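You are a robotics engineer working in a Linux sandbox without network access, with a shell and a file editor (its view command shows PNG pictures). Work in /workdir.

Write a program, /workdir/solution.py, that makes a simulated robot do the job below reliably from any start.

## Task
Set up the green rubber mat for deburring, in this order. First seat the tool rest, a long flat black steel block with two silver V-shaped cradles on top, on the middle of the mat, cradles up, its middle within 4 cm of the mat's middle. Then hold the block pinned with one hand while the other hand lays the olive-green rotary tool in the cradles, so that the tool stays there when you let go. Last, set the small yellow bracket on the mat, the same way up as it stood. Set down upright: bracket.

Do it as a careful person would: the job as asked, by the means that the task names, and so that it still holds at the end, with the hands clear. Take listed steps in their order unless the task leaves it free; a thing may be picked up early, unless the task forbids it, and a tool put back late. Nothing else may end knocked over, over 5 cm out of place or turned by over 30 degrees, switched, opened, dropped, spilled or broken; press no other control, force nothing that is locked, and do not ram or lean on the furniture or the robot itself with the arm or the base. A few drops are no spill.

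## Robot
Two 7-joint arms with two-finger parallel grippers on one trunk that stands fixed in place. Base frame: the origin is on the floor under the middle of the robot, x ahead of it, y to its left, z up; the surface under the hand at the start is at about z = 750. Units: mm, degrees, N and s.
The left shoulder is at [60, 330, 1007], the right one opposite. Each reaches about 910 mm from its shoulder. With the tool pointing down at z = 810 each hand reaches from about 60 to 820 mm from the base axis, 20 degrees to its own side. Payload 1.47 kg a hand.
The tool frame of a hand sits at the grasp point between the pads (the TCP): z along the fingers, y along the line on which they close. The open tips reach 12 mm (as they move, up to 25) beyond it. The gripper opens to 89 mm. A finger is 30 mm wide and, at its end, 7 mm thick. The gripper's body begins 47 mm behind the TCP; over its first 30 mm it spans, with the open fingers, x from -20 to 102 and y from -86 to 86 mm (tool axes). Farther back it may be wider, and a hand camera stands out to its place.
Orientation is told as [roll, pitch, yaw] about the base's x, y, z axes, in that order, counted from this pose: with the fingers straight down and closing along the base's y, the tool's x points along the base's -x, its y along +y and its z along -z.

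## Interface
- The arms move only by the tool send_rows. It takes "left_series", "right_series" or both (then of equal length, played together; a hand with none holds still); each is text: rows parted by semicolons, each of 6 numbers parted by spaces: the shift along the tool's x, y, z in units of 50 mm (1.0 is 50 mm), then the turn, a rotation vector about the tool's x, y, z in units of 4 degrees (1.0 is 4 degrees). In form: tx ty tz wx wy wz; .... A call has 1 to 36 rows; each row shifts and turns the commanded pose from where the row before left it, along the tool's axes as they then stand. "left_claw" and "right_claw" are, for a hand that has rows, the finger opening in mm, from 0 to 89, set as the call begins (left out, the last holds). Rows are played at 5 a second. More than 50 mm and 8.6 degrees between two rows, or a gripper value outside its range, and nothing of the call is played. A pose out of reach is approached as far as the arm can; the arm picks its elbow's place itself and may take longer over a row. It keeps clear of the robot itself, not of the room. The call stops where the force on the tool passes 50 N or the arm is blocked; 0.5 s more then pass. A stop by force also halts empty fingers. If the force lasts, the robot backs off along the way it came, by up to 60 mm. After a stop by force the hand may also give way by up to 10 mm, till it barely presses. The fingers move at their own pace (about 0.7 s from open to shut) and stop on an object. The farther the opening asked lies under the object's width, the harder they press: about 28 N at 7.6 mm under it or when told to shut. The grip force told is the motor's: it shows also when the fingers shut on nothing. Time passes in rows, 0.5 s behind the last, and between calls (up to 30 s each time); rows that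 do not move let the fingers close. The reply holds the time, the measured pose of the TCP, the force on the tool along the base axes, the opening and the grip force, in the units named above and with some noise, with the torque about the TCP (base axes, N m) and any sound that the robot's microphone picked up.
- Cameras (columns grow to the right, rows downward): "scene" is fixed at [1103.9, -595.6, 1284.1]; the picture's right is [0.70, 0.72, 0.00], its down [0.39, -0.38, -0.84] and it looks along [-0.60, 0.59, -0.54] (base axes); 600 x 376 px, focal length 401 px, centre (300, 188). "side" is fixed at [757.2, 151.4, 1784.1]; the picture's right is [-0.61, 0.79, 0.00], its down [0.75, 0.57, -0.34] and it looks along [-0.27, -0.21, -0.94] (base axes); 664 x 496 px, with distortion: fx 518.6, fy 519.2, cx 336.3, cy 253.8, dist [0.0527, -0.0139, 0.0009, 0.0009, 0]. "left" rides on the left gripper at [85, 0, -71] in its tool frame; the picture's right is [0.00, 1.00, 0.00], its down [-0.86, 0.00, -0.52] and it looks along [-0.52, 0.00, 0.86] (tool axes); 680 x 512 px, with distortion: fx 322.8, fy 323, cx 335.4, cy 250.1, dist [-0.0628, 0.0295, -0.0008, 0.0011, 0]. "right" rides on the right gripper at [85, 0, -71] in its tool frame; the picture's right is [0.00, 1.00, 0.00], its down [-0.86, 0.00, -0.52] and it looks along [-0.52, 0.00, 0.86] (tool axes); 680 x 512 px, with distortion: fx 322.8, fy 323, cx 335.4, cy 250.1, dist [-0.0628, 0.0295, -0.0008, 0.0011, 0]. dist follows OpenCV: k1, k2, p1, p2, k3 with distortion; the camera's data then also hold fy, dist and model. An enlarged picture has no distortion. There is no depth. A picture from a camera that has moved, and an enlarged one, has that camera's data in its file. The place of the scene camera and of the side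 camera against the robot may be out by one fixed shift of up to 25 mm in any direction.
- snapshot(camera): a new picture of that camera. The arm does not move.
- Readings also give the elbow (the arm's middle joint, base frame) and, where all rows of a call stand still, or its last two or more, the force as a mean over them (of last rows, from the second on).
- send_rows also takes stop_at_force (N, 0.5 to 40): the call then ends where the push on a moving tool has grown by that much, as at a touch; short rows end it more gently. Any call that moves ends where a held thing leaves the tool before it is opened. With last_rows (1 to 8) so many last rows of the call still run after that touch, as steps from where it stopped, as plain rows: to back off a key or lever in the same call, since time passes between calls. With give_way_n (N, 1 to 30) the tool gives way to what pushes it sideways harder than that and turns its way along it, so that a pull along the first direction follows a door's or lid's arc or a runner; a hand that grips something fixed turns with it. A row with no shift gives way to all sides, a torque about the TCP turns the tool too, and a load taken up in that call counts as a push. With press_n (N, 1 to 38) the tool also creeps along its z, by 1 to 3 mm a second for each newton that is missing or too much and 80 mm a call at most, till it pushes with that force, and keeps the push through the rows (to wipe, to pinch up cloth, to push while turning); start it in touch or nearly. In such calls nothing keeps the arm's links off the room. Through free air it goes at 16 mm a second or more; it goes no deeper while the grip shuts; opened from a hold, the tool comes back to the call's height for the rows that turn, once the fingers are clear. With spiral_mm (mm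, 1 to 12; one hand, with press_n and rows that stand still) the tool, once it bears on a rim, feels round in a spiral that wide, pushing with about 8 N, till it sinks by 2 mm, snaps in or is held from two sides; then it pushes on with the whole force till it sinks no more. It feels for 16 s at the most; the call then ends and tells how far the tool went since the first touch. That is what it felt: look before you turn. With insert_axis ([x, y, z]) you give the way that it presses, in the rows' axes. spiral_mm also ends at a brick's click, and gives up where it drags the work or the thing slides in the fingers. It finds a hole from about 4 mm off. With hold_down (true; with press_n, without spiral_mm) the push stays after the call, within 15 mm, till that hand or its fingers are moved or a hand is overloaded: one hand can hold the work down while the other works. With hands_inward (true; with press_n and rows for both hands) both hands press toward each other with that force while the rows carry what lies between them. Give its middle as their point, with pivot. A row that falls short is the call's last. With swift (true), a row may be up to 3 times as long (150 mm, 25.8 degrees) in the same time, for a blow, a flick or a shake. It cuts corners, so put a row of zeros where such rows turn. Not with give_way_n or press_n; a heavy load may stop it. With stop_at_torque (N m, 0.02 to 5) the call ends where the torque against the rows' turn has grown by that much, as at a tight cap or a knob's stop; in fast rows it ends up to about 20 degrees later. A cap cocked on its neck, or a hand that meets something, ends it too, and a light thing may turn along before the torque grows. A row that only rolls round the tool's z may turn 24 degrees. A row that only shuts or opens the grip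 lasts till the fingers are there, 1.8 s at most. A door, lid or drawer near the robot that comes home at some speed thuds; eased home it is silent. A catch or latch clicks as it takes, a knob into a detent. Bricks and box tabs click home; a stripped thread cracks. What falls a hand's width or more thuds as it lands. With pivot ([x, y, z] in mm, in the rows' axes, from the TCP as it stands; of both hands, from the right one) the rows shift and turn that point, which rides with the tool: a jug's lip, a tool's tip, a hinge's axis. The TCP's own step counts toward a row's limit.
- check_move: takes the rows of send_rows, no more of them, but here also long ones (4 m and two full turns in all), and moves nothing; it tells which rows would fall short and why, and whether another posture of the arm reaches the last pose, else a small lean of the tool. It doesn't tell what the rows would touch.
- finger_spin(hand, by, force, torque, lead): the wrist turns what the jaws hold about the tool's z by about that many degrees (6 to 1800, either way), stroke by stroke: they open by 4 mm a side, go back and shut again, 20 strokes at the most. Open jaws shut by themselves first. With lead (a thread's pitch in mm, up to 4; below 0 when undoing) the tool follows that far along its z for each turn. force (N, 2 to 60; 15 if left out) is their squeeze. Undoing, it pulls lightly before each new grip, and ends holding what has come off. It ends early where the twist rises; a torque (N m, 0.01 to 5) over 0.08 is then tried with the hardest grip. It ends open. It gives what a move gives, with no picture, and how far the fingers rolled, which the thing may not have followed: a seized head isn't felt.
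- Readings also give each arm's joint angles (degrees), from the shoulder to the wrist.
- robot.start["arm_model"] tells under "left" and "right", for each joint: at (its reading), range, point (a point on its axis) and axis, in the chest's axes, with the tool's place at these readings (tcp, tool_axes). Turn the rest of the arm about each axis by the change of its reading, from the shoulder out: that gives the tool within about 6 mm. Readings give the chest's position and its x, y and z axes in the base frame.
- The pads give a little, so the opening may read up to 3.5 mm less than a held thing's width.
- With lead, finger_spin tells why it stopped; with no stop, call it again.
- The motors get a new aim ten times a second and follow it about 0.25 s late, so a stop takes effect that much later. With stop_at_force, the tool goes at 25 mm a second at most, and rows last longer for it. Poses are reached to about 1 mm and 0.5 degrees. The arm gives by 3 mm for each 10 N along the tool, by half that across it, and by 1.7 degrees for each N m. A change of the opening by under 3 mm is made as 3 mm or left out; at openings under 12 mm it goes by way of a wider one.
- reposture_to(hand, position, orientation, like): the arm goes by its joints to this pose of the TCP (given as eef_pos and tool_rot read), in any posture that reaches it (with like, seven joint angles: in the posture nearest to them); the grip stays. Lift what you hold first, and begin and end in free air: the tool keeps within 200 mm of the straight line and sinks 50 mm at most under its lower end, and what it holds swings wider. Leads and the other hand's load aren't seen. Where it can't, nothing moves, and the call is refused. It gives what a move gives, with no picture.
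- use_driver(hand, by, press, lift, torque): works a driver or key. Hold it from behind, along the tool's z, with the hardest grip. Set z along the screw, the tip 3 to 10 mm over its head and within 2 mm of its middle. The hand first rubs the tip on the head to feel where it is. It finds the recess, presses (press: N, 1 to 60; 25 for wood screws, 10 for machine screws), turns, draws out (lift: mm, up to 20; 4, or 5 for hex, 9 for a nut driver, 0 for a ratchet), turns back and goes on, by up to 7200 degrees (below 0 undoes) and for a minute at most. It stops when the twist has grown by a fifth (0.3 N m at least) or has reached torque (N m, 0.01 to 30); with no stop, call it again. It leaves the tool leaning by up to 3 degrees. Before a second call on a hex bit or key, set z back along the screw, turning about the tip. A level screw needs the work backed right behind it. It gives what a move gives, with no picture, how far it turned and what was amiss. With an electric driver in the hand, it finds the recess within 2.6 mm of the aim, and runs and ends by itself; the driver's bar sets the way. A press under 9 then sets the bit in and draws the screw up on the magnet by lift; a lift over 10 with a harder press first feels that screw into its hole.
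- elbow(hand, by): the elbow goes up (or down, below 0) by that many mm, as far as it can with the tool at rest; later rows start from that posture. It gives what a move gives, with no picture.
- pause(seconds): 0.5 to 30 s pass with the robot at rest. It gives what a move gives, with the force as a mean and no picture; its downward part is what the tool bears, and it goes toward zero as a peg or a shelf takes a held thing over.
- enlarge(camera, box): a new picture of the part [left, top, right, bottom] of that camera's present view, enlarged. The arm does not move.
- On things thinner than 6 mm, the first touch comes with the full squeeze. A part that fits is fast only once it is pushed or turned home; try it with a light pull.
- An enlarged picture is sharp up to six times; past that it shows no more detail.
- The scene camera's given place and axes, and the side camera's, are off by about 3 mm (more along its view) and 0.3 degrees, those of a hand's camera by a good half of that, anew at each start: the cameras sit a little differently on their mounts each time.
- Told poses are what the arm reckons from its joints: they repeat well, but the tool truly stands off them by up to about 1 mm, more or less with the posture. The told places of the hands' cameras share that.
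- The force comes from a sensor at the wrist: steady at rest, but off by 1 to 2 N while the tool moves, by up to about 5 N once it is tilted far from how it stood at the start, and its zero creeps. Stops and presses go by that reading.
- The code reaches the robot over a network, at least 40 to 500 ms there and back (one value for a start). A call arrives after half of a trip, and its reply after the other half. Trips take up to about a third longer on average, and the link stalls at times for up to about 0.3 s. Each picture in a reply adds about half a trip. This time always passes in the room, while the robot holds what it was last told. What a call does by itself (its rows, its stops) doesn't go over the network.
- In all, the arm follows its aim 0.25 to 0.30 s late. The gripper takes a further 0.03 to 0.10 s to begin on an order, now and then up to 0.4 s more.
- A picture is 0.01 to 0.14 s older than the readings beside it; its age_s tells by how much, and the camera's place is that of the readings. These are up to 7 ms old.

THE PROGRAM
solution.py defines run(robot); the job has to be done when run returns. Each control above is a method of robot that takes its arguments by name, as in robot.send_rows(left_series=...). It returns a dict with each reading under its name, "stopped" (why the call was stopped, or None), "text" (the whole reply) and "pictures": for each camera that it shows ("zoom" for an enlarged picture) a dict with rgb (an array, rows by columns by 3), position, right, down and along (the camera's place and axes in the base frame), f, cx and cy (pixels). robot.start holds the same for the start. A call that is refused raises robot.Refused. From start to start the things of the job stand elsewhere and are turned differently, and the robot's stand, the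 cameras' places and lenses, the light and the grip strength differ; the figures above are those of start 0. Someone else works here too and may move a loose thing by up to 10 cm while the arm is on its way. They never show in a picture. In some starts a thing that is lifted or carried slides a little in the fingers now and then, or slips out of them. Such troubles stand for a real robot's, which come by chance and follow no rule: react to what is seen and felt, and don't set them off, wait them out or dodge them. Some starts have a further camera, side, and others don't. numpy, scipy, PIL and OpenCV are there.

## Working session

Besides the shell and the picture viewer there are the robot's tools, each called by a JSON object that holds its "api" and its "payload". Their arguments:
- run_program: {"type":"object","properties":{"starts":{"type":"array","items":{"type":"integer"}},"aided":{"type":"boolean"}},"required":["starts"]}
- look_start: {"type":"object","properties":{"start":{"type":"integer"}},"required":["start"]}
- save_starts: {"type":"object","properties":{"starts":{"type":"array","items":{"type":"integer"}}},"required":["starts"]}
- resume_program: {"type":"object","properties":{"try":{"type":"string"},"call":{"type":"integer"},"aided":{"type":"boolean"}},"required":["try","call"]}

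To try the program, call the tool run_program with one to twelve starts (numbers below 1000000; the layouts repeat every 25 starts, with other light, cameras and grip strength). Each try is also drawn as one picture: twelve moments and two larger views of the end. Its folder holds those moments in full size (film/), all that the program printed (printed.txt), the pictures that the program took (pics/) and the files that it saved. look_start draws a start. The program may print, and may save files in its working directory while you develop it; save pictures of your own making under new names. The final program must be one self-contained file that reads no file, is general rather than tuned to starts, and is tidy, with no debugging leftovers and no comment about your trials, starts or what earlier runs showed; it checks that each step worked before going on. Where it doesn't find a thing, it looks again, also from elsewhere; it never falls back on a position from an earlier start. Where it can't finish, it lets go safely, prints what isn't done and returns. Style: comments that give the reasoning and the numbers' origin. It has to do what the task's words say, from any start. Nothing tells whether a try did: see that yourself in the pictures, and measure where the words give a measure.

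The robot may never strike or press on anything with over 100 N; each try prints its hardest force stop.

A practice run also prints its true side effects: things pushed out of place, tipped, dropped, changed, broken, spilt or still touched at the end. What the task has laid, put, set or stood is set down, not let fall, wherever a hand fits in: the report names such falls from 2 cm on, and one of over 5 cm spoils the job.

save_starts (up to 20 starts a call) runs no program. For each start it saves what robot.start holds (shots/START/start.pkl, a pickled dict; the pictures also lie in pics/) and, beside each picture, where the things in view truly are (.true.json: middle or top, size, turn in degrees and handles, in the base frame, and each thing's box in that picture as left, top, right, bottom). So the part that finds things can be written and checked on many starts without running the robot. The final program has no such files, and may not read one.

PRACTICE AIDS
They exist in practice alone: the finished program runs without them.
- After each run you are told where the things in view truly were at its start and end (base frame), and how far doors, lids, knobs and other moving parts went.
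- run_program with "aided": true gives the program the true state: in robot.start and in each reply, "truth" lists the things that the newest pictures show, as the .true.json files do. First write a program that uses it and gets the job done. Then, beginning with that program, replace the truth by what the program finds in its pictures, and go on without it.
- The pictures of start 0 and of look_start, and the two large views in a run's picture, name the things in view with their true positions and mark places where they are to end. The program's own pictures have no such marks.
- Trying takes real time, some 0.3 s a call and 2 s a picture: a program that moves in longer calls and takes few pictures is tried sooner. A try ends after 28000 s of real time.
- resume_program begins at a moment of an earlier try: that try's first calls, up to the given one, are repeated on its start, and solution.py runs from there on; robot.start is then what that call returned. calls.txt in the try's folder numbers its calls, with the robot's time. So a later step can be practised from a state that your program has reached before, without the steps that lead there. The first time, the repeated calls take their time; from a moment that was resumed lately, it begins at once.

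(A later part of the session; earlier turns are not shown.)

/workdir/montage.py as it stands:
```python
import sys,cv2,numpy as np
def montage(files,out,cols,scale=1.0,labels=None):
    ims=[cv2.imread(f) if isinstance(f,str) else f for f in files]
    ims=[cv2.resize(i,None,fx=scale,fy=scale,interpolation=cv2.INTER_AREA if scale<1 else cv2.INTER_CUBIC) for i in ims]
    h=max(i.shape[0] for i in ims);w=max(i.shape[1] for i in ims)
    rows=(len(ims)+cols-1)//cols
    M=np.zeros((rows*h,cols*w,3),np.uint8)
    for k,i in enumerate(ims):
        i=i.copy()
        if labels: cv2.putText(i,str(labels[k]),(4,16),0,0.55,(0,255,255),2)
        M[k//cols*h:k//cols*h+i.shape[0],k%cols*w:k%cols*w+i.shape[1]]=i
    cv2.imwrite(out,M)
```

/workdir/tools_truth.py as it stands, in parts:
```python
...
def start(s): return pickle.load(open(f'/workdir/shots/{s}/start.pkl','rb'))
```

View /workdir/v/a.png

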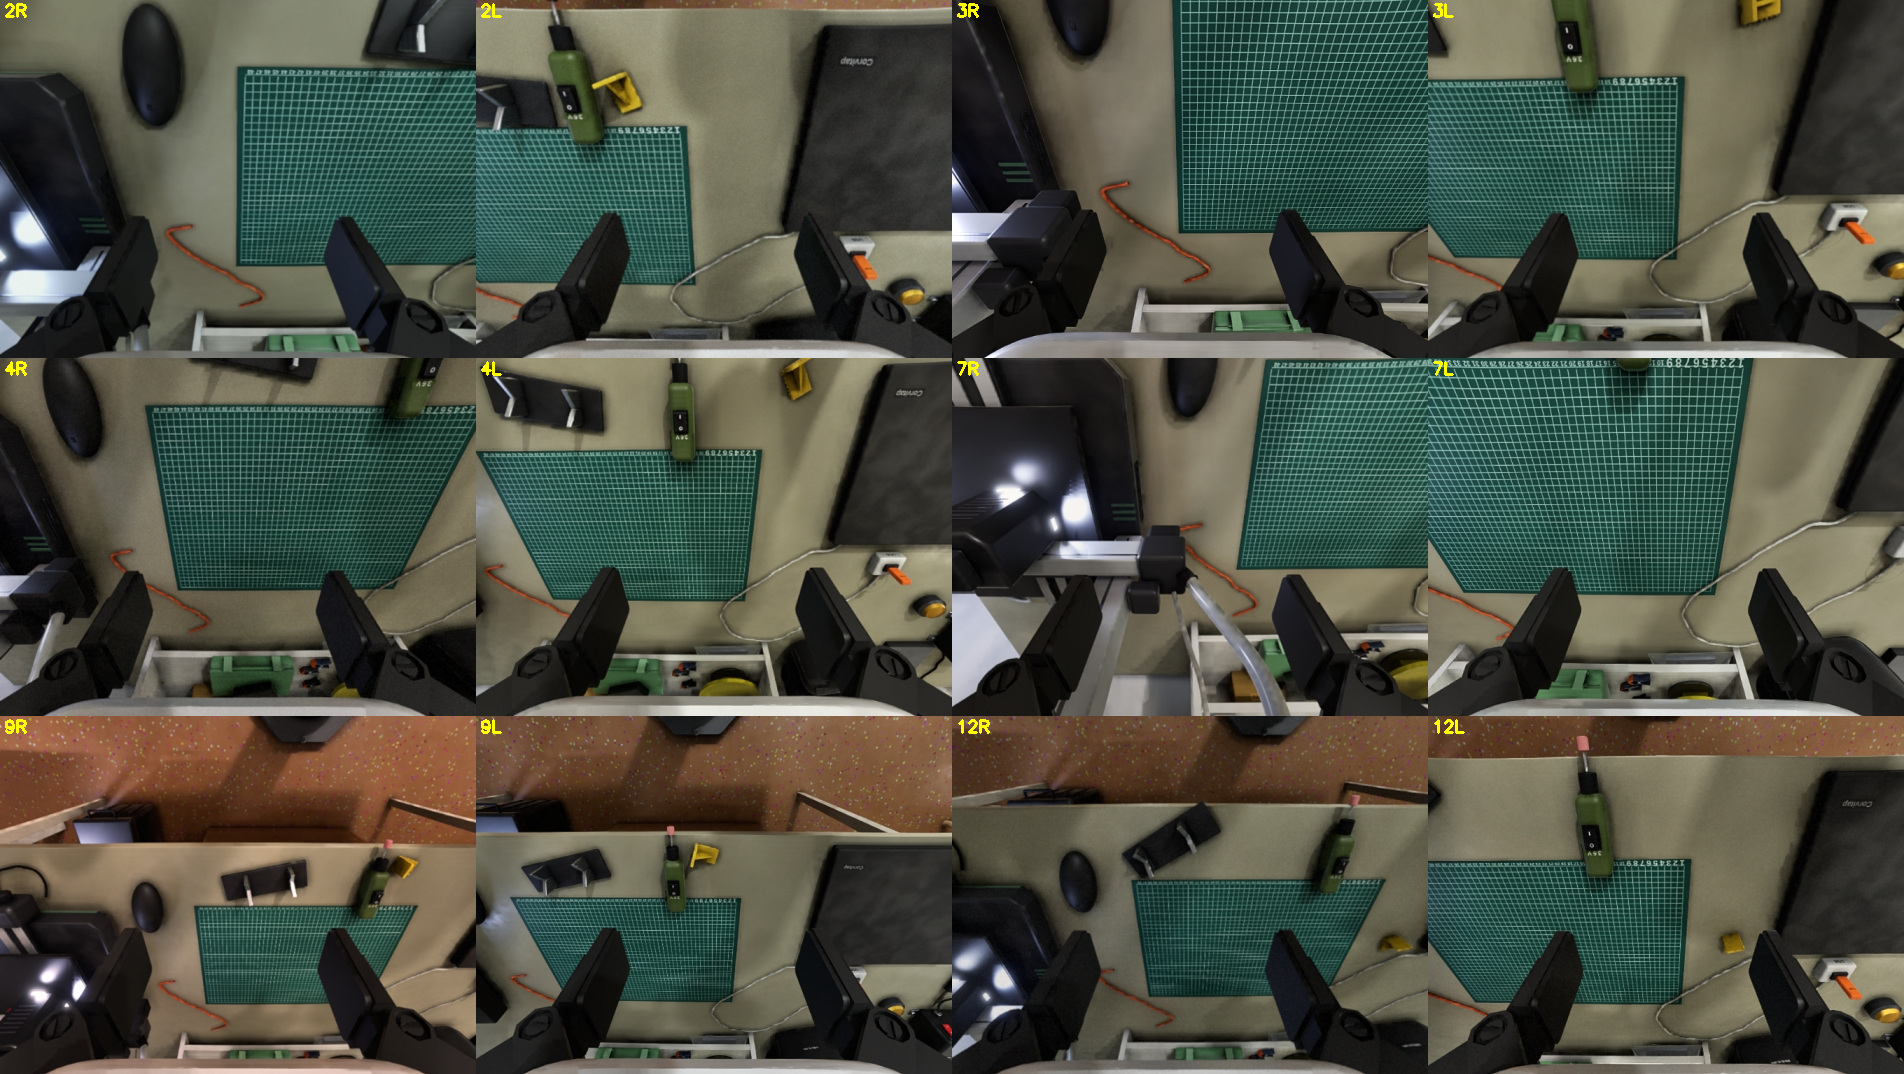

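```bash
cd /workdir; cat > lib0.py <<'E'
import numpy as np, cv2, pickle, time
from scipy.spatial.transform import Rotation as Rot
R0=np.diag([-1.,1.,-1.])
def rot(rpy): return Rot.from_euler('xyz',rpy,degrees=True).as_matrix()@R0
def rpy(R): return Rot.from_matrix(R@R0.T).as_euler('xyz',degrees=True)
def Rz(a): return Rot.from_euler('z',a,degrees=True).as_matrix()
def Ry(a): return Rot.from_euler('y',a,degrees=True).as_matrix()
def Rx(a): return Rot.from_euler('x',a,degrees=True).as_matrix()
class Bot:
    def __init__(s,robot): s.r=robot; s.last=dict(robot.start)
    def upd(s,o):
        s.last.update(o); return o
    def pose(s,h): return np.array(s.last[h+'_eef_pos'],float),rot(s.last[h+'_tool_rot'])
    def rows(s,h,wps,step=45,turn=8):
        p,R=s.pose(h); out=[]
        for p1,R1 in wps:
            p1=np.array(p1,float)
            w=Rot.from_matrix(R.T@R1).as_rotvec()
            n=max(1,int(np.ceil(max(np.linalg.norm(p1-p)/step,np.degrees(np.linalg.norm(w))/turn))))
            d=(p1-p)/n; dR=Rot.from_rotvec(w/n).as_matrix()
            for i in range(n):
                out.append(np.r_[R.T@d/50,np.degrees(w/n)/4]); R=R@dR
            p=p1
        return out
    def txt(s,rows): return '; '.join(' '.join('%.4f'%v for v in r) for r in rows)
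    def move(s,h,*wps,claw=None,step=45,turn=8,**kw):
        rows=s.rows(h,wps,step,turn)
        while rows:
            a={h+'_series':s.txt(rows[:36])}; rows=rows[36:]
            if claw is not None: a[h+'_claw']=claw
            o=s.upd(s.r.send_rows(**a,**kw))
            if o['stopped']: print('stopped',o['stopped']); break
        return o
    def still(s,h,n=1,claw=None,**kw):
        a={h+'_series':s.txt([np.zeros(6)]*n)}
        if claw is not None: a[h+'_claw']=claw
        return s.upd(s.r.send_rows(**a,**kw))
    def check(s,h,*wps):
        return s.r.check_move(**{h+'_series':s.txt(s.rows(h,wps,400,60))})
E
cat > mk.sh <<'E'
#!/bin/bash
cat lib0.py $1 > solution.py
E
chmod +x mk.sh
cat > ex1.py <<'E'
def run(robot):
    b=Bot(robot)
    T={t['name']:t for t in robot.start['truth'] if 'centre' in t}
    print(T.keys())
    pics={}
    def look(h,name,target,dist,yaw,tilt,zoom=None):
        R=Rz(yaw)@Ry(tilt)@R0
        al=R@np.array([-0.515,0,0.857]); cam=np.array(target)-dist*al
        p=cam-R@np.array([85,0,-71.])
        t=time.time()
        o=b.move(h,(p,R))
        print(name,p.round(),o['stopped'],list(o.get('pictures',{})),b.last[h+'_eef_pos'],b.last[h+'_joint angles'],time.time()-t)
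        pics[name]=robot.snapshot(camera=h)['pictures'][h]
        if zoom:
            o=robot.enlarge(camera=h,box=zoom); pics[name+'_z']=o['pictures']['zoom']
        return o
    r=T['iron rest']['centre']; t=T['rotary tool']['centre']; k=T['rough bracket']['centre']
    o=look('right','rest0',r,260,0,31,[200,150,470,350]); print(o['text'])
    look('right','rest1',r,260,0,-5,[200,150,470,350])
    look('right','rest2',r,260,-90,-10,[200,150,470,350])
    b.move('right',([400,-280,980],Rz(-45)@R0))
    look('left','tool0',np.array(t)-[20,0,0],260,0,31,[170,125,500,375])
    look('left','tool1',np.array(t)-[20,0,0],260,90,-12,[200,150,470,350])
    look('left','brk0',k,240,0,0,[275,205,395,295])
    look('left','brk1',k,240,90,0,[275,205,395,295])
    look('left','brk2',k,240,180,0,[275,205,395,295])
    look('left','brk3',k,240,90,31,[275,205,395,295])
    pickle.dump(pics,open('ex1.pkl','wb'))
E
./mk.sh ex1.py
```

```text
(no output)
```

{"api": "run_program", "payload": {"starts": [11], "aided": true}}

```text
start 11: the program ran to its end; ended at 34 s after 28 calls; force stops 0; side effects: none; picture: runs/003_start11/film.png
truly, at the start (base frame, mm): iron rest middle [340.0, -12.0, 774.0], turned -19.0 degrees; green craft mat middle [595.0, 22.0, 751.0], turned -90.0 degrees; rotary tool middle [358.0, 140.0, 769.0], turned -90.0 degrees; iron rest top [340.0, -12.0, 778.0], turned -19.0 degrees; rough bracket middle [432.0, 327.0, 771.0], turned -99.0 degrees; rotary tool power switch middle [364.0, 140.0, 793.0], turned to -7.0 degrees (shut -7.0, open 7.0); grinding stone middle [264.0, 140.0, 767.0], turned to 0.0 degrees (shut 0.0, open 360.0); filament tube middle [606.0, -394.0, 1097.0]; computer mouse middle [415.0, -328.0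, 765.0], turned -96.0 degrees; feeder tube middle [755.0, -335.0, 1129.0]
truly, at the end (base frame, mm): iron rest middle [340.0, -12.0, 774.0], turned -19.0 degrees; green craft mat middle [595.0, 22.0, 751.0], turned -90.0 degrees; rotary tool middle [358.0, 140.0, 769.0], turned -90.0 degrees; iron rest top [340.0, -12.0, 778.0], turned -19.0 degrees; rough bracket middle [432.0, 327.0, 771.0], turned -99.0 degrees; computer mouse middle [415.0, -328.0, 765.0], turned -96.0 degrees; rotary tool power switch middle [364.0, 140.0, 793.0], turned to -7.0 degrees (shut -7.0, open 7.0); filament tube middle [606.0, -394.0, 1097.0]; laptop lid middle [440.0, 620.0, 774.0], turned to -0.0 degrees (shut 0.0, open 115.0); laptop middle [440.0, 620.0, 758.0], turned -90.0 degrees; grinding stone middle [264.0, 140.0, 767.0], turned to 0.0 degrees (shut 0.0, open 360.0); desk printer print head middle [587.0, -554.0, 924.0], slid to 0.0 (shut 0.0, open 140.0); belt tension knob middle [355.0, -587.0, 800.0], turned to 0.0 degrees (shut 0.0, open 360.0); desk printer gantry middle [641.0, -554.0, 896.0], slid to -0.0 (shut 0.0, open 240.0); short black lead middle [339.0, -586.0, 752.0]; feeder tube middle [755.0, -335.0, 1129.0]
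truly, parts that move: rotary tool power switch turns from -7 (shut) to 7 (open) degrees: -7 at the start, -7 to -7 on the way, -7 at the end; grinding stone turns from 0 (shut) to 360 (open) degrees: 0 at the start, 0 to 0 on the way, 0 at the end; desk printer print head slides from 0 (shut) to 140 (open) mm: 0 at the start, 0 to 0 on the way, 0 at the end; belt tension knob turns from 0 (shut) to 360 (open) degrees: 0 at the start, 0 to 0 on the way, 0 at the end; desk printer gantry slides from 0 (shut) to 240 (open) mm: -0 at the start, -0 to -0 on the way, -0 at the end; desk printer bed slides from 0 (shut) to 110 (open) mm: 0 at the start, 0 to 0 on the way, 0 at the end; laptop lid turns from 0 (shut) to 115 (open) degrees: -0 at the start, -0 to -0 on the way, -0 at the end
dict_keys(['iron rest', 'green craft mat', 'rotary tool', 'rough bracket', 'rotary tool power switch', 'grinding stone', 'filament tube', 'computer mouse', 'feeder tube'])
rest0 [376. -12. 929.] None [] [376.1, -11.4, 929.7] [28.6, 17.9, 8.2, 100.8, 15.5, 87.0, -147.2] 2.530568838119507
2.48 times; it has an f, cx and cy of its own
rest1 [278. -12. 921.] None [] [278.7, -13.1, 919.9] [37.8, -15.8, 18.9, 141.4, 1.4, 50.6, -124.6] 2.8164002895355225
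rest2 [340.  63. 915.] None [] [339.2, 63.6, 915.4] [35.1, 12.8, 23.8, 109.6, -11.3, 67.8, -26.0] 5.1034767627716064
tool0 [374. 140. 924.] None [] [374.7, 140.4, 924.4] [129.7, -31.5, -96.1, 116.3, -12.3, 86.5, -136.5] 3.016831398010254
tool1 [338.  61. 907.] None [] [337.9, 61.0, 907.8] [95.3, -7.1, -46.1, 131.2, -13.8, 63.6, -32.7] 5.335796356201172
brk0 [393. 327. 906.] None [] [393.5, 326.8, 906.0] [76.2, -59.7, -64.4, 144.8, -52.7, 78.5, -136.1] 5.370500564575195
brk1 [432. 288. 906.] None [] [433.0, 287.7, 906.3] [76.6, -33.4, -65.1, 139.5, -34.6, 61.2, -55.6] 5.454431533813477
brk2 [471. 327. 906.] None [] [469.9, 327.0, 906.1] [64.2, -14.8, -61.5, 134.8, -16.6, 53.5, 13.5] 5.097968816757202
brk3 [432. 363. 906.] None [] [432.3, 363.2, 906.4] [69.2, -61.3, -80.0, 136.0, -31.9, 65.5, -76.2] 5.323181867599487
```

```bash
cd /workdir; ls runs/003_start11 runs/003_start11/pics | head -60; cat runs/003_start11/calls.txt | cut -c1-150 | head -8; python3 -c "
from montage import *
import pickle
P=pickle.load(open('runs/003_start11/ex1.pkl','rb'))
k=[n for n in P if n.endswith('_z')]
print([(n,P[n]['rgb'].shape,P[n]['f']) for n in k]); print({a:b for a,b in P[k[0]].items() if a!='rgb'})
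montage([P[n]['rgb'][...,::-1] for n in k],'v/a.png',3,1,k)
"
```

```text
runs/003_start11:
calls.txt
ex1.pkl
film
film.png
pics
printed.txt
solution.py

runs/003_start11/pics:
000_left.json
000_left.png
000_right.json
000_right.png
000_scene.json
000_scene.png
000_side.json
000_side.png
002_right.json
002_right.png
003_zoom.json
003_zoom.png
005_right.json
005_right.png
006_zoom.json
006_zoom.png
009_right.json
009_right.png
010_zoom.json
010_zoom.png
014_left.json
014_left.png
015_zoom.json
015_zoom.png
017_left.json
017_left.png
018_zoom.json
018_zoom.png
021_left.json
021_left.png
022_zoom.json
022_zoom.png
024_left.json
024_left.png
025_zoom.json
025_zoom.png
028_left.json
028_left.png
029_zoom.json
029_zoom.png
031_left.json
031_left.png
032_zoom.json
032_zoom.png
1 1.7 s send_rows
2 1.9 s snapshot
3 2.3 s enlarge
4 4.2 s send_rows
5 4.4 s snapshot
6 4.8 s enlarge
7 8.1 s send_rows
8 8.4 s snapshot
[('rest0_z', (513, 680, 3), 800.2), ('rest1_z', (513, 680, 3), 800.2), ('rest2_z', (513, 680, 3), 800.2), ('tool0_z', (513, 680, 3), 648.1), ('tool1_z', (513, 680, 3), 800.2), ('brk0_z', (513, 680, 3), 1823.2), ('brk1_z', (513, 680, 3), 1823.2), ('brk2_z', (513, 680, 3), 1823.2), ('brk3_z', (513, 680, 3), 1823.2)]
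{'position': array([ 340.5,  -12.1, 1033.4]), 'right': array([ 0.0026,  1.    , -0.0023]), 'down': array([ 1.    , -0.0026,  0.0048]), 'along': array([ 0.0048, -0.0023, -1.    ]), 'f': 800.2, 'cx': 341.5, 'cy': 256.4, 'age_s': 0.093}
```

View /workdir/v/a.png

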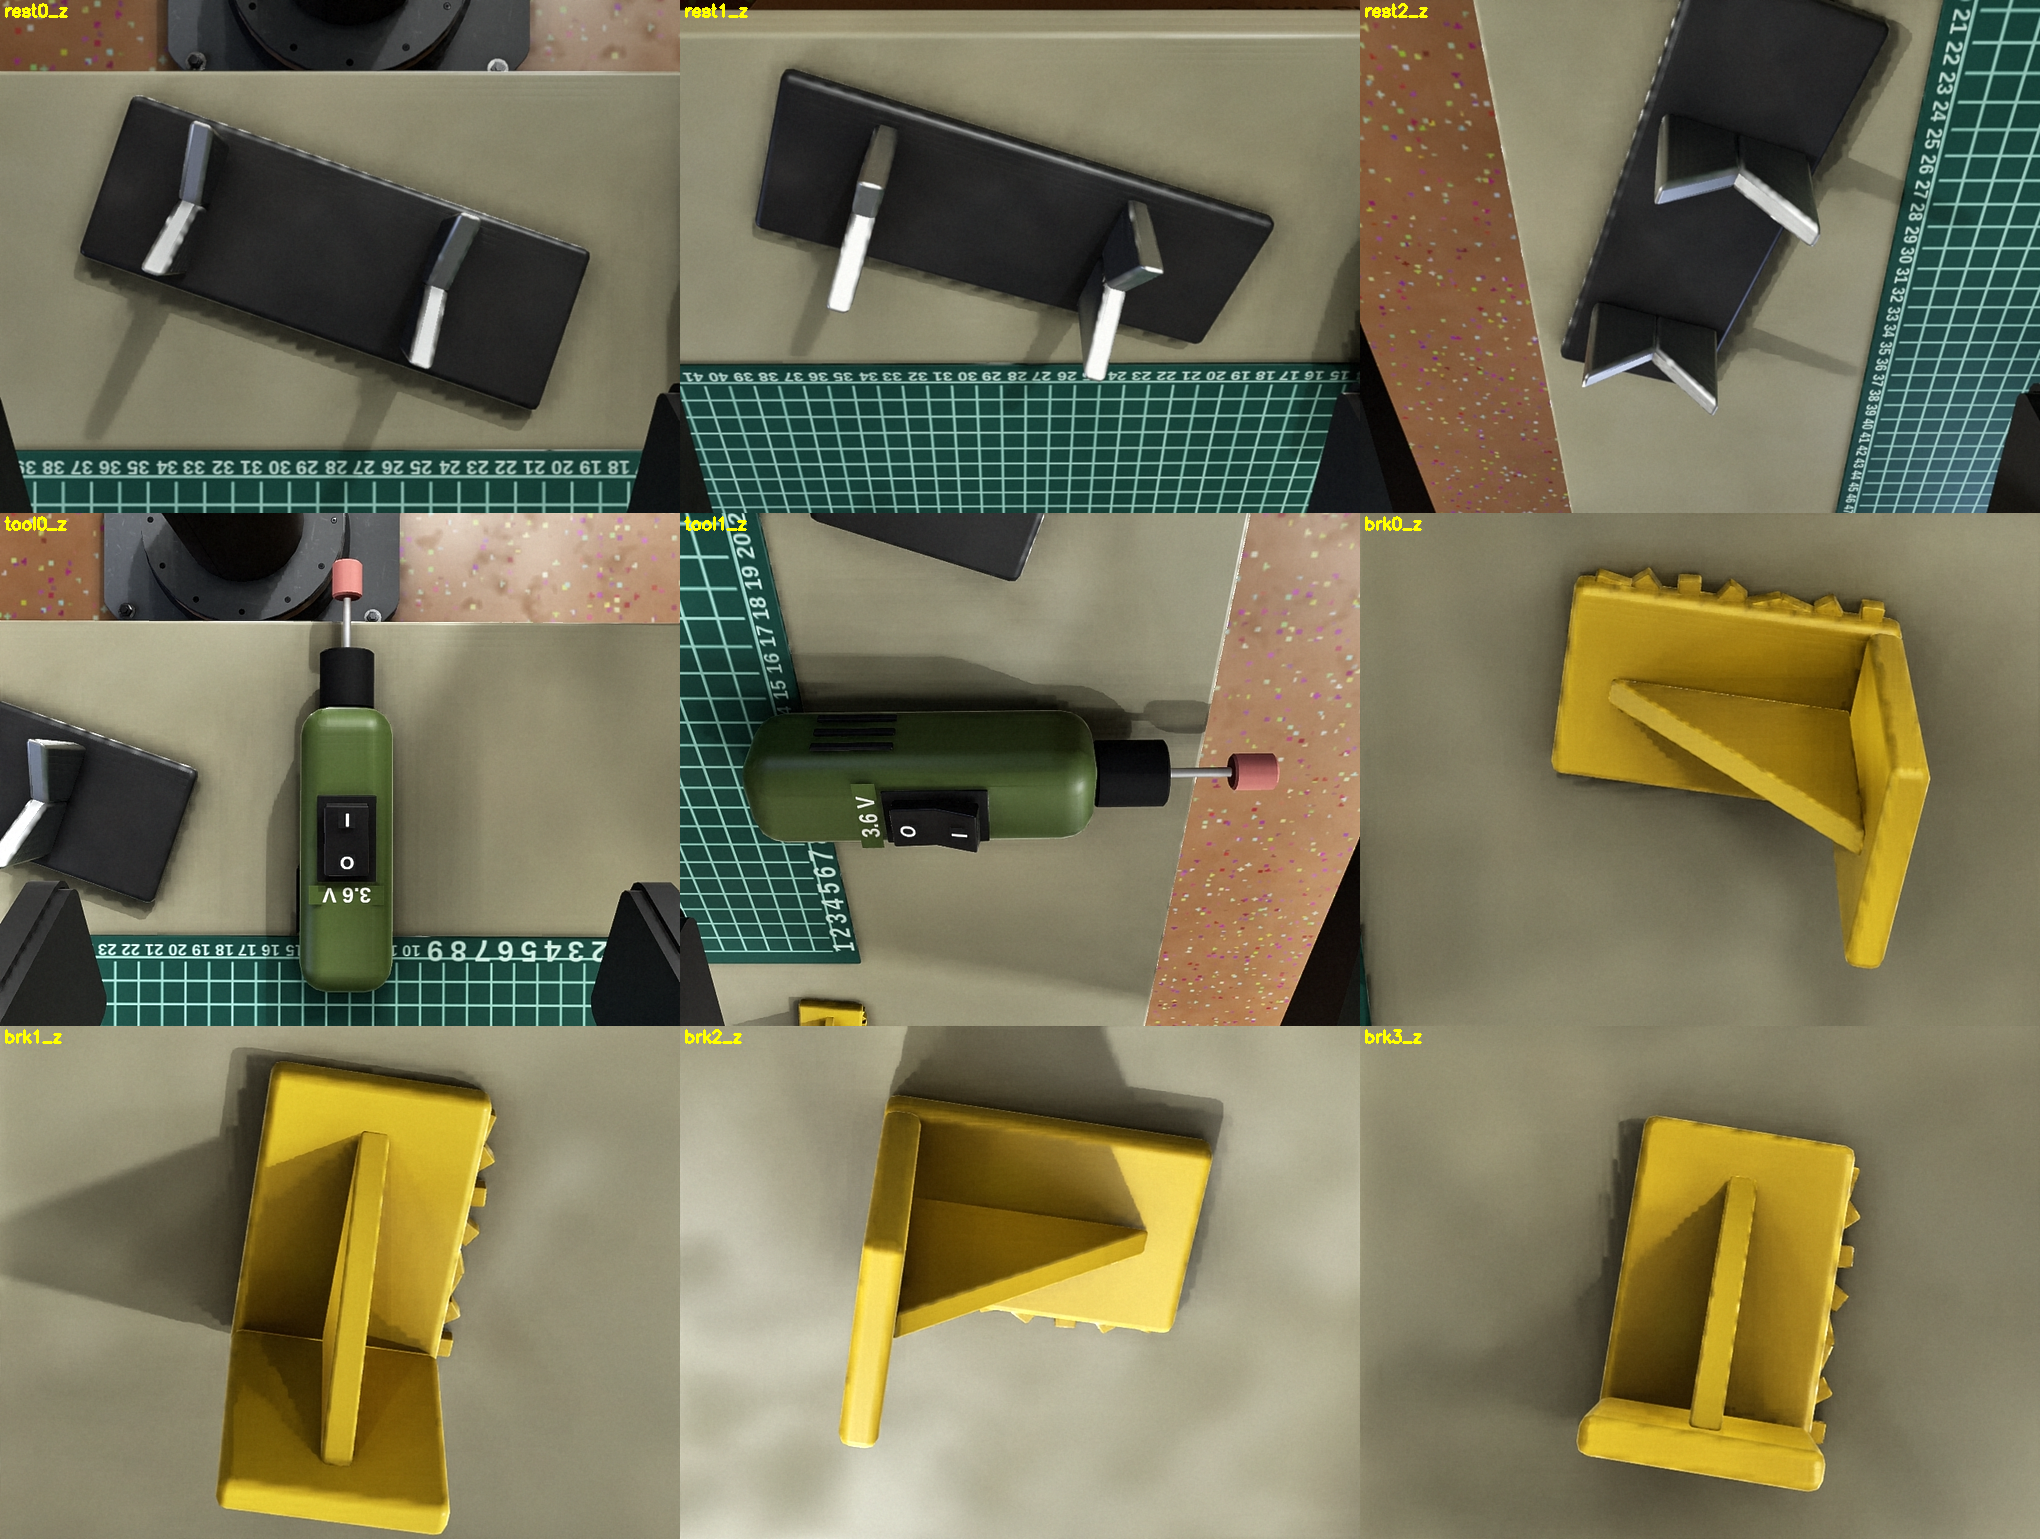

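```bash
cd /workdir; cat > tri.py <<'E'
import pickle,numpy as np
P=pickle.load(open('runs/003_start11/ex1.pkl','rb'))
off={'rest0_z':(0,0),'rest1_z':(680,0),'rest2_z':(1360,0),'tool0_z':(0,513),'tool1_z':(680,513),'brk0_z':(1360,513),'brk1_z':(0,1026),'brk2_z':(680,1026),'brk3_z':(1360,1026)}
def ray(n,u,v):
    p=P[n];u-=off[n][0];v-=off[n][1]
    d=p['along']+p['right']*(u-p['cx'])/p['f']+p['down']*(v-p['cy'])/p['f']
    return p['position'],d/np.linalg.norm(d)
def tri(*obs):
    A=np.zeros((3,3));b=np.zeros(3)
    for o in obs:
        p,d=ray(*o);M=np.eye(3)-np.outer(d,d);A+=M;b+=M@p
    x=np.linalg.solve(A,b)
    return x,max(np.linalg.norm(np.cross(x-ray(*o)[0],ray(*o)[1])) for o in obs)
def loc(x,c,yaw):
    a=np.radians(yaw);d=x-np.array([*c,750]);return np.array([d[0]*np.cos(a)+d[1]*np.sin(a),-d[0]*np.sin(a)+d[1]*np.cos(a),d[2]]).round(1)
def show(n,c,yaw,*obs):
    x,e=tri(*obs);print(n,loc(x,c,yaw),round(e,1))
c=(340,-12);y=-19
show('corner',c,y,('rest0_z',134,97),('rest1_z',787,73))
show('corner',c,y,('rest0_z',589,251),('rest1_z',1273,220))
show('corner',c,y,('rest0_z',537,408),('rest1_z',1199,343),('rest2_z',1889,27))
show('corner',c,y,('rest0_z',80,253),('rest1_z',756,227))
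show('tipA near',c,y,('rest0_z',202,123),('rest1_z',871,186),('rest2_z',1585,384))
show('tipA far',c,y,('rest0_z',151,273),('rest1_z',839,309),('rest2_z',1715,411))
show('notchA',c,y,('rest0_z',188,204),('rest1_z',863,215),('rest2_z',1654,352))
show('tipB near',c,y,('rest0_z',470,215),('rest1_z',1152,269),('rest2_z',1657,199))
show('tipB far',c,y,('rest0_z',420,366),('rest1_z',1095,379),('rest2_z',1815,238))
show('notchB',c,y,('rest0_z',436,286),('rest1_z',1113,289),('rest2_z',1738,177))
c=(358,140);y=0
show('stone end',c,y,('tool0_z',347,561),('tool1_z',1277,772))
show('stone start',c,y,('tool0_z',347,599),('tool1_z',1232,772))
show('collar end',c,y,('tool0_z',347,649),('tool1_z',1169,773))
show('collar start',c,y,('tool0_z',347,708),('tool1_z',1096,773))
show('rear',c,y,('tool0_z',347,992),('tool1_z',743,776))
show('O',c,y,('tool0_z',347,862),('tool1_z',908,832))
show('I',c,y,('tool0_z',347,820),('tool1_z',959,835))
c=(432,327);y=-99
show('toe1',c,y,('brk0_z',1576,583),('brk1_z',490,1097),('brk3_z',1853,1149))
show('toe2',c,y,('brk0_z',1554,771),('brk1_z',273,1068),('brk3_z',1647,1117),('brk2_z',1211,1144))
show('gusset toe',c,y,('brk0_z',1614,691),('brk1_z',375,1133),('brk3_z',1743,1178),('brk2_z',1146,1243))
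show('gusset top',c,y,('brk0_z',1860,843),('brk1_z',338,1465),('brk3_z',1706,1428),('brk2_z',897,1328))
show('top1',c,y,('brk0_z',1909,770),('brk1_z',447,1522),('brk3_z',1822,1473),('brk2_z',859,1446))
show('top2',c,y,('brk0_z',1865,966),('brk1_z',219,1497),('brk3_z',1580,1439),('brk2_z',881,1246))
E
python3 tri.py
```

```text
corner [-27.4 -86.1   3.8] 0.5
corner [-27.6  80.8   3.6] 0.3
corner [30.  81.8  3.4] 1.6
corner [ 30.2 -86.3   6.2] 0.0
tipA near [-23.  -52.4  43.6] 1.2
tipA far [ 24.1 -52.5  42.9] 1.2
notchA [  1.2 -52.8  22.3] 1.9
tipB near [-22.7  32.   44.8] 1.5
tipB far [24.5 32.7 44.3] 1.8
notchB [ 1.3 32.1 24.6] 1.7
stone end [-105.2    3.    17.5] 1.3
stone start [-90.1   2.9  17.5] 1.5
collar end [-69.5   3.   18. ] 1.2
collar start [-45.6   3.   17.9] 1.1
rear [69.5  2.8 19.2] 0.5
O [13.1  2.6 44.5] 0.6
I [-2.4  2.6 45.8] 0.7
toe1 [ 21.2 -17.4   5.7] 1.3
toe2 [21.5 12.4  5.5] 1.9
gusset toe [15.  -2.6  7.6] 2.1
gusset top [-17.6  -2.7  38.1] 1.7
top1 [-20.2 -17.2  43.6] 1.7
top2 [-20.8  12.   43.6] 1.6
```

```bash
cd /workdir; cat > ex2.py <<'E'
def run(robot):
    b=Bot(robot); pics={}
    # left hand hangs over the mat, right camera looks at it level
    b.move('right',([420,-250,1000],R0))
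    b.move('left',([520,110,900],R0))
    R=Rx(59)@Rz(-90)@R0
    R=Rx(110)@Rz(-90)@R0
    cam=np.array([500,-190,980.])
    R=Rx(75)@Rz(-90)@R0
    print(b.check('right',(cam-R@np.array([85,0,-71.]),R))['text'])
    b.move('right',(cam-R@np.array([85,0,-71.]),R))
    print(b.last['text'])
    def snap(n):
        o=robot.snapshot(camera='right'); pics[n]=o['pictures']['right']; pics[n]['pose']=b.pose('left')
    for w in (89,50,0):
        b.still('left',1,claw=w); snap('x%d'%w)
    b.move('left',([520,110,900],Rz(90)@R0))
    b.move('left',([520,110,900],Rz(180)@R0)); snap('x0b')
    b.move('left',([520,110,900],Rz(270)@R0))
    for w in (0,36,50,89):
        b.still('left',1,claw=w); snap('y%d'%w)
        o=robot.enlarge(camera='right',box=[220,120,460,300]); pics['yz%d'%w]=o['pictures']['zoom']; pics['yz%d'%w]['pose']=b.pose('left')
    b.move('right',([420,-250,1000],Rz(-90)@R0))
    for w in (89,75,60,45,30,0):
        b.move('left',([560,110,790],Rz(270)@R0),claw=w)
        o=b.move('left',([560,110,755],Rz(270)@R0),step=3,stop_at_force=4)
        o2=b.upd(robot.pause(seconds=0.5))
        print(w,o['left_grip_width'],o['left_eef_pos'],o['left_wrist_force'],o2['left_eef_pos'],o2['left_wrist_force'])
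    print(o['text'])
    b.move('left',([560,110,850],Rz(270)@R0))
    pickle.dump(pics,open('ex2.pkl','wb'))
E
./mk.sh ex2.py
```

```text
(no output)
```

{"api": "run_program", "payload": {"starts": [11], "aided": true}}

```text
start 11: the program ran to its end; ended at 65 s after 46 calls; force stops 0; side effects: none; picture: runs/004_start11/film.png
truly, at the start (base frame, mm): iron rest middle [340.0, -12.0, 774.0], turned -19.0 degrees; green craft mat middle [595.0, 22.0, 751.0], turned -90.0 degrees; rotary tool middle [358.0, 140.0, 769.0], turned -90.0 degrees; iron rest top [340.0, -12.0, 778.0], turned -19.0 degrees; rough bracket middle [432.0, 327.0, 771.0], turned -99.0 degrees; rotary tool power switch middle [364.0, 140.0, 793.0], turned to -7.0 degrees (shut -7.0, open 7.0); grinding stone middle [264.0, 140.0, 767.0], turned to 0.0 degrees (shut 0.0, open 360.0); filament tube middle [606.0, -394.0, 1097.0]; computer mouse middle [415.0, -328.0, 765.0], turned -96.0 degrees; feeder tube middle [755.0, -335.0, 1129.0]
truly, at the end (base frame, mm): iron rest middle [340.0, -12.0, 774.0], turned -19.0 degrees; green craft mat middle [595.0, 22.0, 751.0], turned -90.0 degrees; rotary tool middle [358.0, 140.0, 769.0], turned -90.0 degrees; iron rest top [340.0, -12.0, 778.0], turned -19.0 degrees; rough bracket middle [432.0, 327.0, 771.0], turned -99.0 degrees; rotary tool power switch middle [364.0, 140.0, 793.0], turned to -7.0 degrees (shut -7.0, open 7.0); computer mouse middle [415.0, -328.0, 765.0], turned -96.0 degrees; filament tube middle [606.0, -394.0, 1097.0]; grinding stone middle [264.0, 140.0, 767.0], turned to 0.0 degrees (shut 0.0, open 360.0); desk printer print head middle [587.0, -554.0, 924.0], slid to 0.0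 (shut 0.0, open 140.0); usb cable middle [795.0, 375.0, 753.0]; feeder tube middle [755.0, -335.0, 1129.0]; desk printer gantry middle [641.0, -554.0, 896.0], slid to -0.0 (shut 0.0, open 240.0); green organiser box left clip middle [941.0, 1.0, 831.0], turned to 0.0 degrees (shut 0.0, open 80.0); belt tension knob middle [355.0, -587.0, 800.0], turned to 0.0 degrees (shut 0.0, open 360.0); blue spring clamp middle [971.0, 118.0, 813.0], turned -90.0 degrees
truly, parts that move: rotary tool power switch turns from -7 (shut) to 7 (open) degrees: -7 at the start, -7 to -7 on the way, -7 at the end; grinding stone turns from 0 (shut) to 360 (open) degrees: 0 at the start, 0 to 0 on the way, 0 at the end; desk printer print head slides from 0 (shut) to 140 (open) mm: 0 at the start, 0 to 0 on the way, 0 at the end; desk printer gantry slides from 0 (shut) to 240 (open) mm: -0 at the start, -0 to -0 on the way, -0 at the end; belt tension knob turns from 0 (shut) to 360 (open) degrees: 0 at the start, 0 to 0 on the way, 0 at the end; desk printer bed slides from 0 (shut) to 110 (open) mm: 0 at the start, 0 to 0 on the way, 0 at the end; green organiser box left clip turns from 0 (shut) to 80 (open) degrees: 0 at the start, 0 to 0 on the way, 0 at the end; green organiser box right clip turns from 0 (shut) to 80 (open) degrees: 0 at the start, 0 to 0 on the way, 0 at the end
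1.0, 0.0, 0.0], [0.0, 1.0, 0.0], [0.0, 0.0, 1.0]]
stopped stopped in row 11 (left hand): the force on the tool changed by as much as was asked; the commanded pose now lies on the row's line, as far along as the tool got
89 88.7 [559.5, 109.9, 764.0] [0.0, 0.2, 0.9] [559.5, 109.9, 764.0] [-0.3, 0.3, 0.6]
stopped stopped in row 10 (left hand): the force on the tool changed by as much as was asked; the commanded pose now lies on the row's line, as far along as the tool got
75 75.2 [560.7, 110.3, 768.7] [-0.3, 0.3, 1.1] [560.2, 110.1, 768.8] [-0.3, 0.1, 0.5]
stopped stopped in row 8 (left hand): the force on the tool changed by as much as was asked; the commanded pose now lies on the row's line, as far along as the tool got
60 59.9 [560.1, 110.3, 772.8] [0.3, 0.1, 0.7] [560.1, 110.3, 772.8] [0.1, -0.2, 0.4]
stopped stopped in row 7 (left hand): the force on the tool changed by as much as was asked; the commanded pose now lies on the row's line, as far along as the tool got
45 44.8 [559.5, 109.6, 775.1] [-0.1, 0.2, 0.5] [559.5, 109.7, 775.2] [-0.2, 0.0, 0.4]
stopped stopped in row 7 (left hand): the force on the tool changed by as much as was asked; the commanded pose now lies on the row's line, as far along as the tool got
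30 30.1 [560.3, 109.4, 776.7] [-0.2, -0.3, 0.7] [560.3, 110.0, 776.4] [-0.3, 0.0, 0.3]
stopped stopped in row 7 (left hand): the force on the tool changed by as much as was asked; the commanded pose now lies on the row's line, as far along as the tool got
0 0.0 [560.0, 110.1, 776.0] [-0.4, 0.1, 0.7] [560.1, 110.2, 776.0] [-0.3, -0.1, 0.3]
t: 62.9
left_eef_pos: [560.0, 110.1, 776.0]
left_tool_rot: [0.0, 0.1, -89.7]
left_wrist_force: [-0.4, 0.1, 0.7]
left_wrist_torque: [-0.01, -0.01, 0.0]
left_grip_width: 0.0
left_gripper_force: 21.4
left_joint angles: [160.2, -42.5, -130.7, 107.8, -42.2, 49.9, 141.3]
left_elbow: [284.0, 368.1, 1200.0]
right_eef_pos: [419.3, -249.3, 1000.2]
right_tool_rot: [-0.2, 0.1, -90.0]
right_wrist_force: [0.1, 0.3, 0.1]
right_wrist_torque: [-0.02, 0.0, 0.0]
right_grip_width: 88.7
right_gripper_force: 0.1
right_joint angles: [11.0, -20.7, 1.4, 132.0, 0.7, 68.8, -78.0]
right_elbow: [5.9, -338.9, 1299.9]
left joints allow a turn about the tool's z of: [330.0, -40.0]
chest position: [-0.0, -0.1, 1007.0]
chest axes: [[1.0, 0.0, 0.0], [0.0, 1.0, 0.0], [0.0, 0.0, 1.0]]
stopped in row 7 (left hand): the force on the tool changed by as much as was asked; the commanded pose now lies on the row's line, as far along as the tool got
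```

```bash
cd /workdir; cat > g.py <<'E'
from montage import *
import pickle
P=pickle.load(open('runs/004_start11/ex2.pkl','rb'))
def proj(p,X):
    d=np.asarray(X,float)-p['position'];x=d@p['right']/(d@p['along']);y=d@p['down']/(d@p['along'])
    if 'dist' in p:
        k1,k2,p1,p2,k3=p['dist'];r=x*x+y*y;s=1+k1*r+k2*r*r
        x,y=x*s+2*p1*x*y+p2*(r+2*x*x),y*s+p1*(r+2*y*y)+2*p2*x*y
    return np.stack([p['cx']+p['f']*x,p['cy']+p.get('fy',p['f'])*y],-1)
out=[];ks=['x0','x0b','y0','y36','y50','y89']
for n in ks:
    p=P[n];t,R=p['pose']
    u,z=np.meshgrid(np.arange(-150,150,.5),np.arange(-300,40,.5))
    ax=R[:,0] if n[0]=='x' else R[:,1]
    X=t+u[...,None]*ax+z[...,None]*R[:,2]
    m=proj(p,X).astype(np.float32)
    im=cv2.remap(p['rgb'][...,::-1],m[...,0],m[...,1],cv2.INTER_CUBIC)
    im=(255*(im/255.)**0.6).astype(np.uint8)
    for a in range(-140,150,20):
        cv2.line(im,(2*(a+150),0),(2*(a+150),680),(0,0,255) if a==0 else (255,200,0),1); cv2.putText(im,str(a),(2*(a+150)-10,675),0,.35,(0,0,255))
    for a in range(-300,40,20):
        cv2.line(im,(0,2*(a+300)),(600,2*(a+300)),(0,0,255) if a==0 else (255,200,0),1); cv2.putText(im,str(a),(0,2*(a+300)),0,.4,(0,0,255))
    out.append(im)
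montage(out,'v/a.png',3,1,ks)
E
python3 g.py; head -c 600 runs/004_start11/printed.txt
```

```text
every row is in reach
t: 8.1
left_eef_pos: [520.1, 110.3, 900.6]
left_tool_rot: [-0.3, -0.1, 0.0]
left_wrist_force: [0.1, -0.1, 0.1]
left_wrist_torque: [0.01, 0.01, -0.01]
left_grip_width: 88.7
left_gripper_force: 0.0
left_joint angles: [141.0, -32.1, -106.1, 112.4, -35.0, 62.4, -130.1]
left_elbow: [222.1, 397.3, 1247.9]
right_eef_pos: [501.0, -143.8, 879.6]
right_tool_rot: [0.3, 75.0, -89.5]
right_wrist_force: [0.1, 0.2, -0.3]
right_wrist_torque: [0.01, 0.07, 0.09]
right_grip_width: 88.7
right_gripper_force: 0.0
right_joint angles: [7.6, 22.8, -13.7, 126.4, 80.6, 84.3, -149.1]
right_elbow: [2
```

View /workdir/v/a.png

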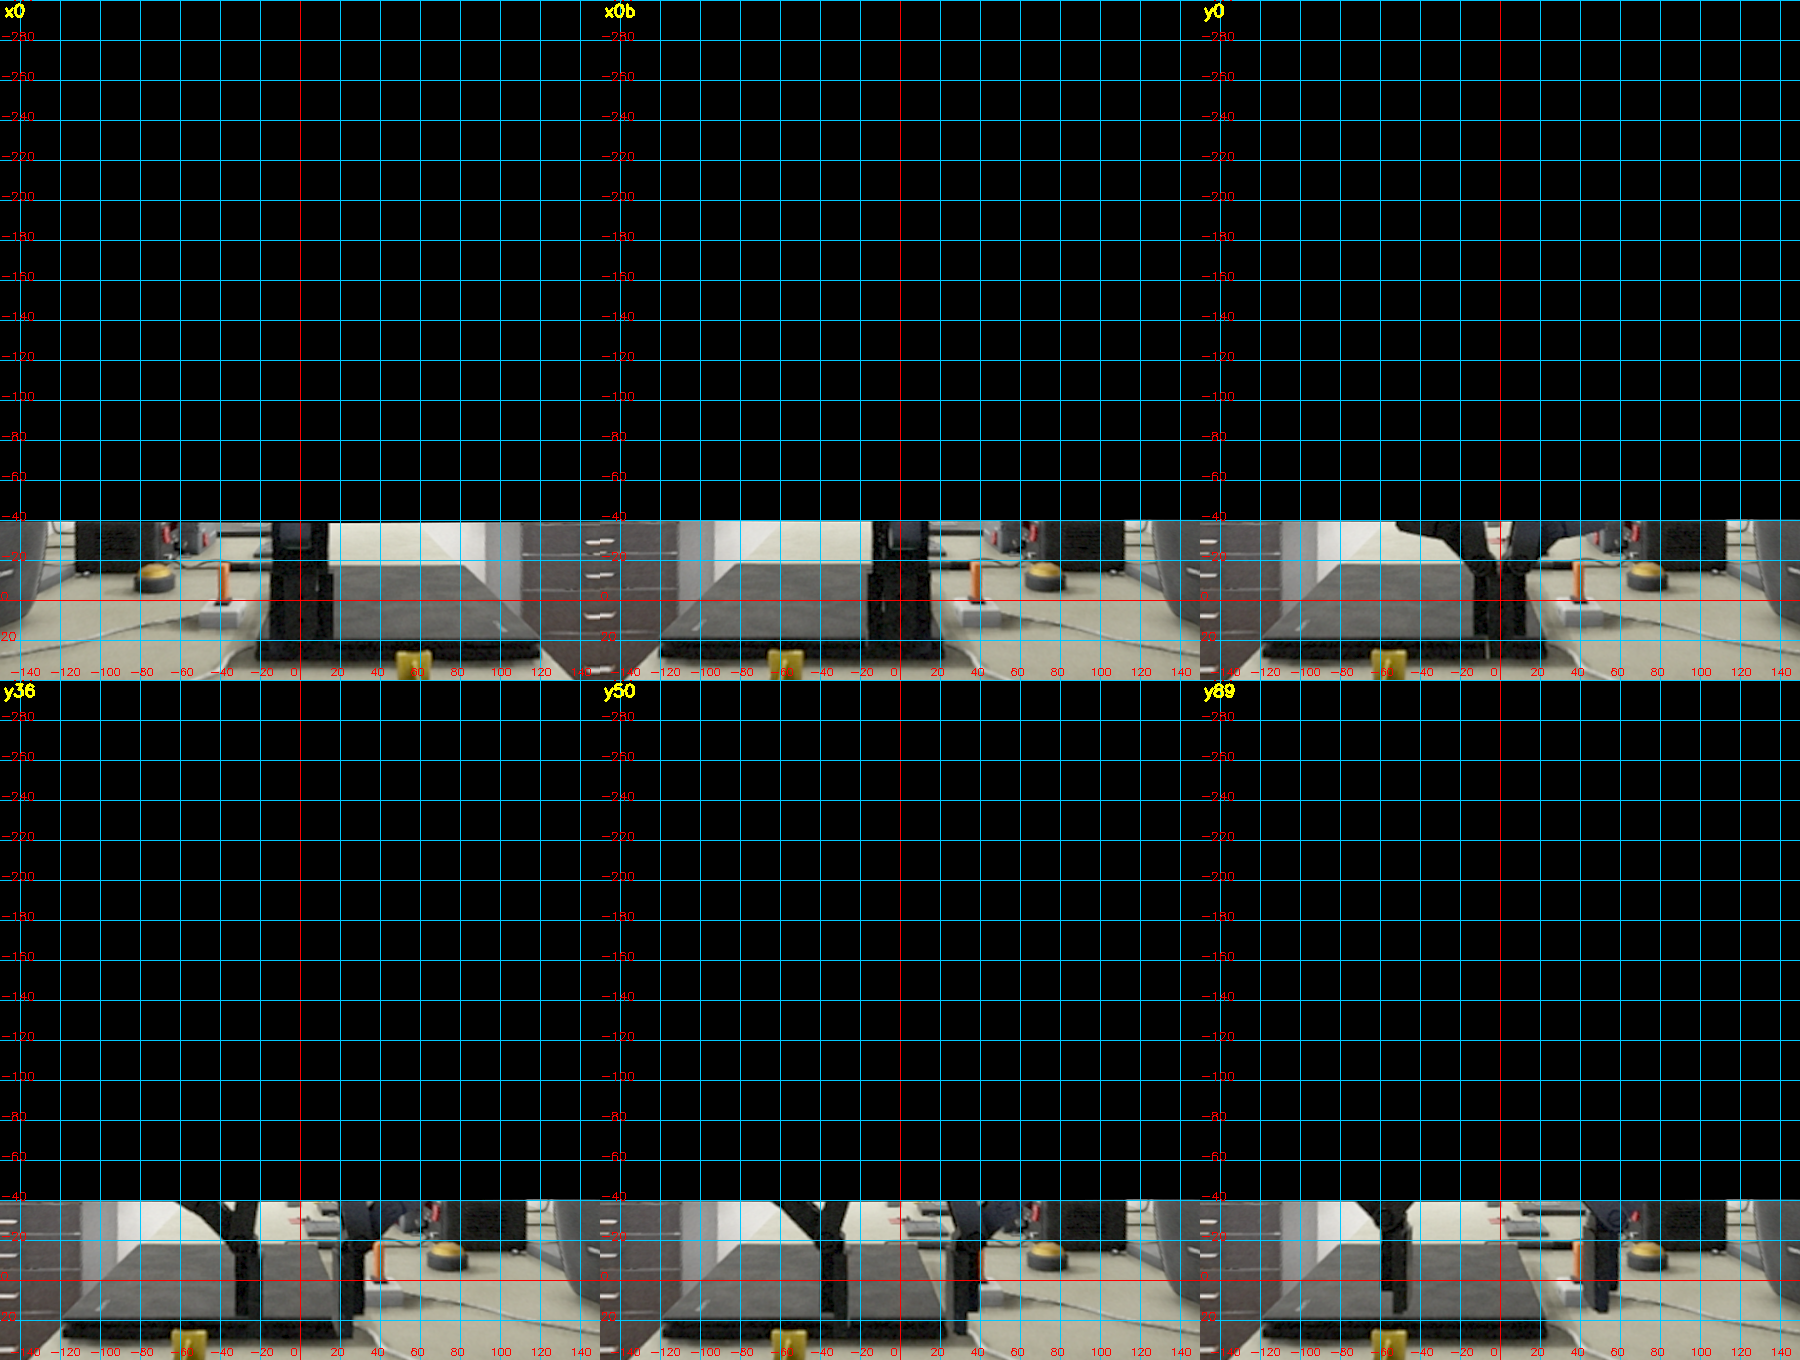

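```bash
cd /workdir; cat > ex2.py <<'E'
def run(robot):
    b=Bot(robot); pics={}
    b.move('right',([420,-250,1000],R0))
    b.move('left',([520,180,860],R0))
    b.move('right',([500,-150,1000],Rz(-90)@R0))
    b.move('right',([500,-150,1000],Rz(-180)@R0))
    b.move('right',([500,-150,1000],Rz(-270)@R0))
    cam=np.array([520,-150,960.])
    R=Rx(52)@Rz(-270)@R0
    b.move('right',(cam-R@np.array([85,0,-71.]),R))
    def snap(n):
        o=robot.snapshot(camera='right'); pics[n]=o['pictures']['right']; pics[n]['pose']=b.pose('left')
    b.still('left',1,claw=0); snap('x0')
    b.move('left',([520,180,860],Rz(90)@R0))
    b.move('left',([520,180,860],Rz(180)@R0)); snap('x0b')
    b.move('left',([520,180,860],Rz(270)@R0))
    for w in (0,36,50,89):
        b.still('left',1,claw=w); snap('y%d'%w)
    pickle.dump(pics,open('ex2.pkl','wb'))
E
./mk.sh ex2.py
```

```text
(no output)
```

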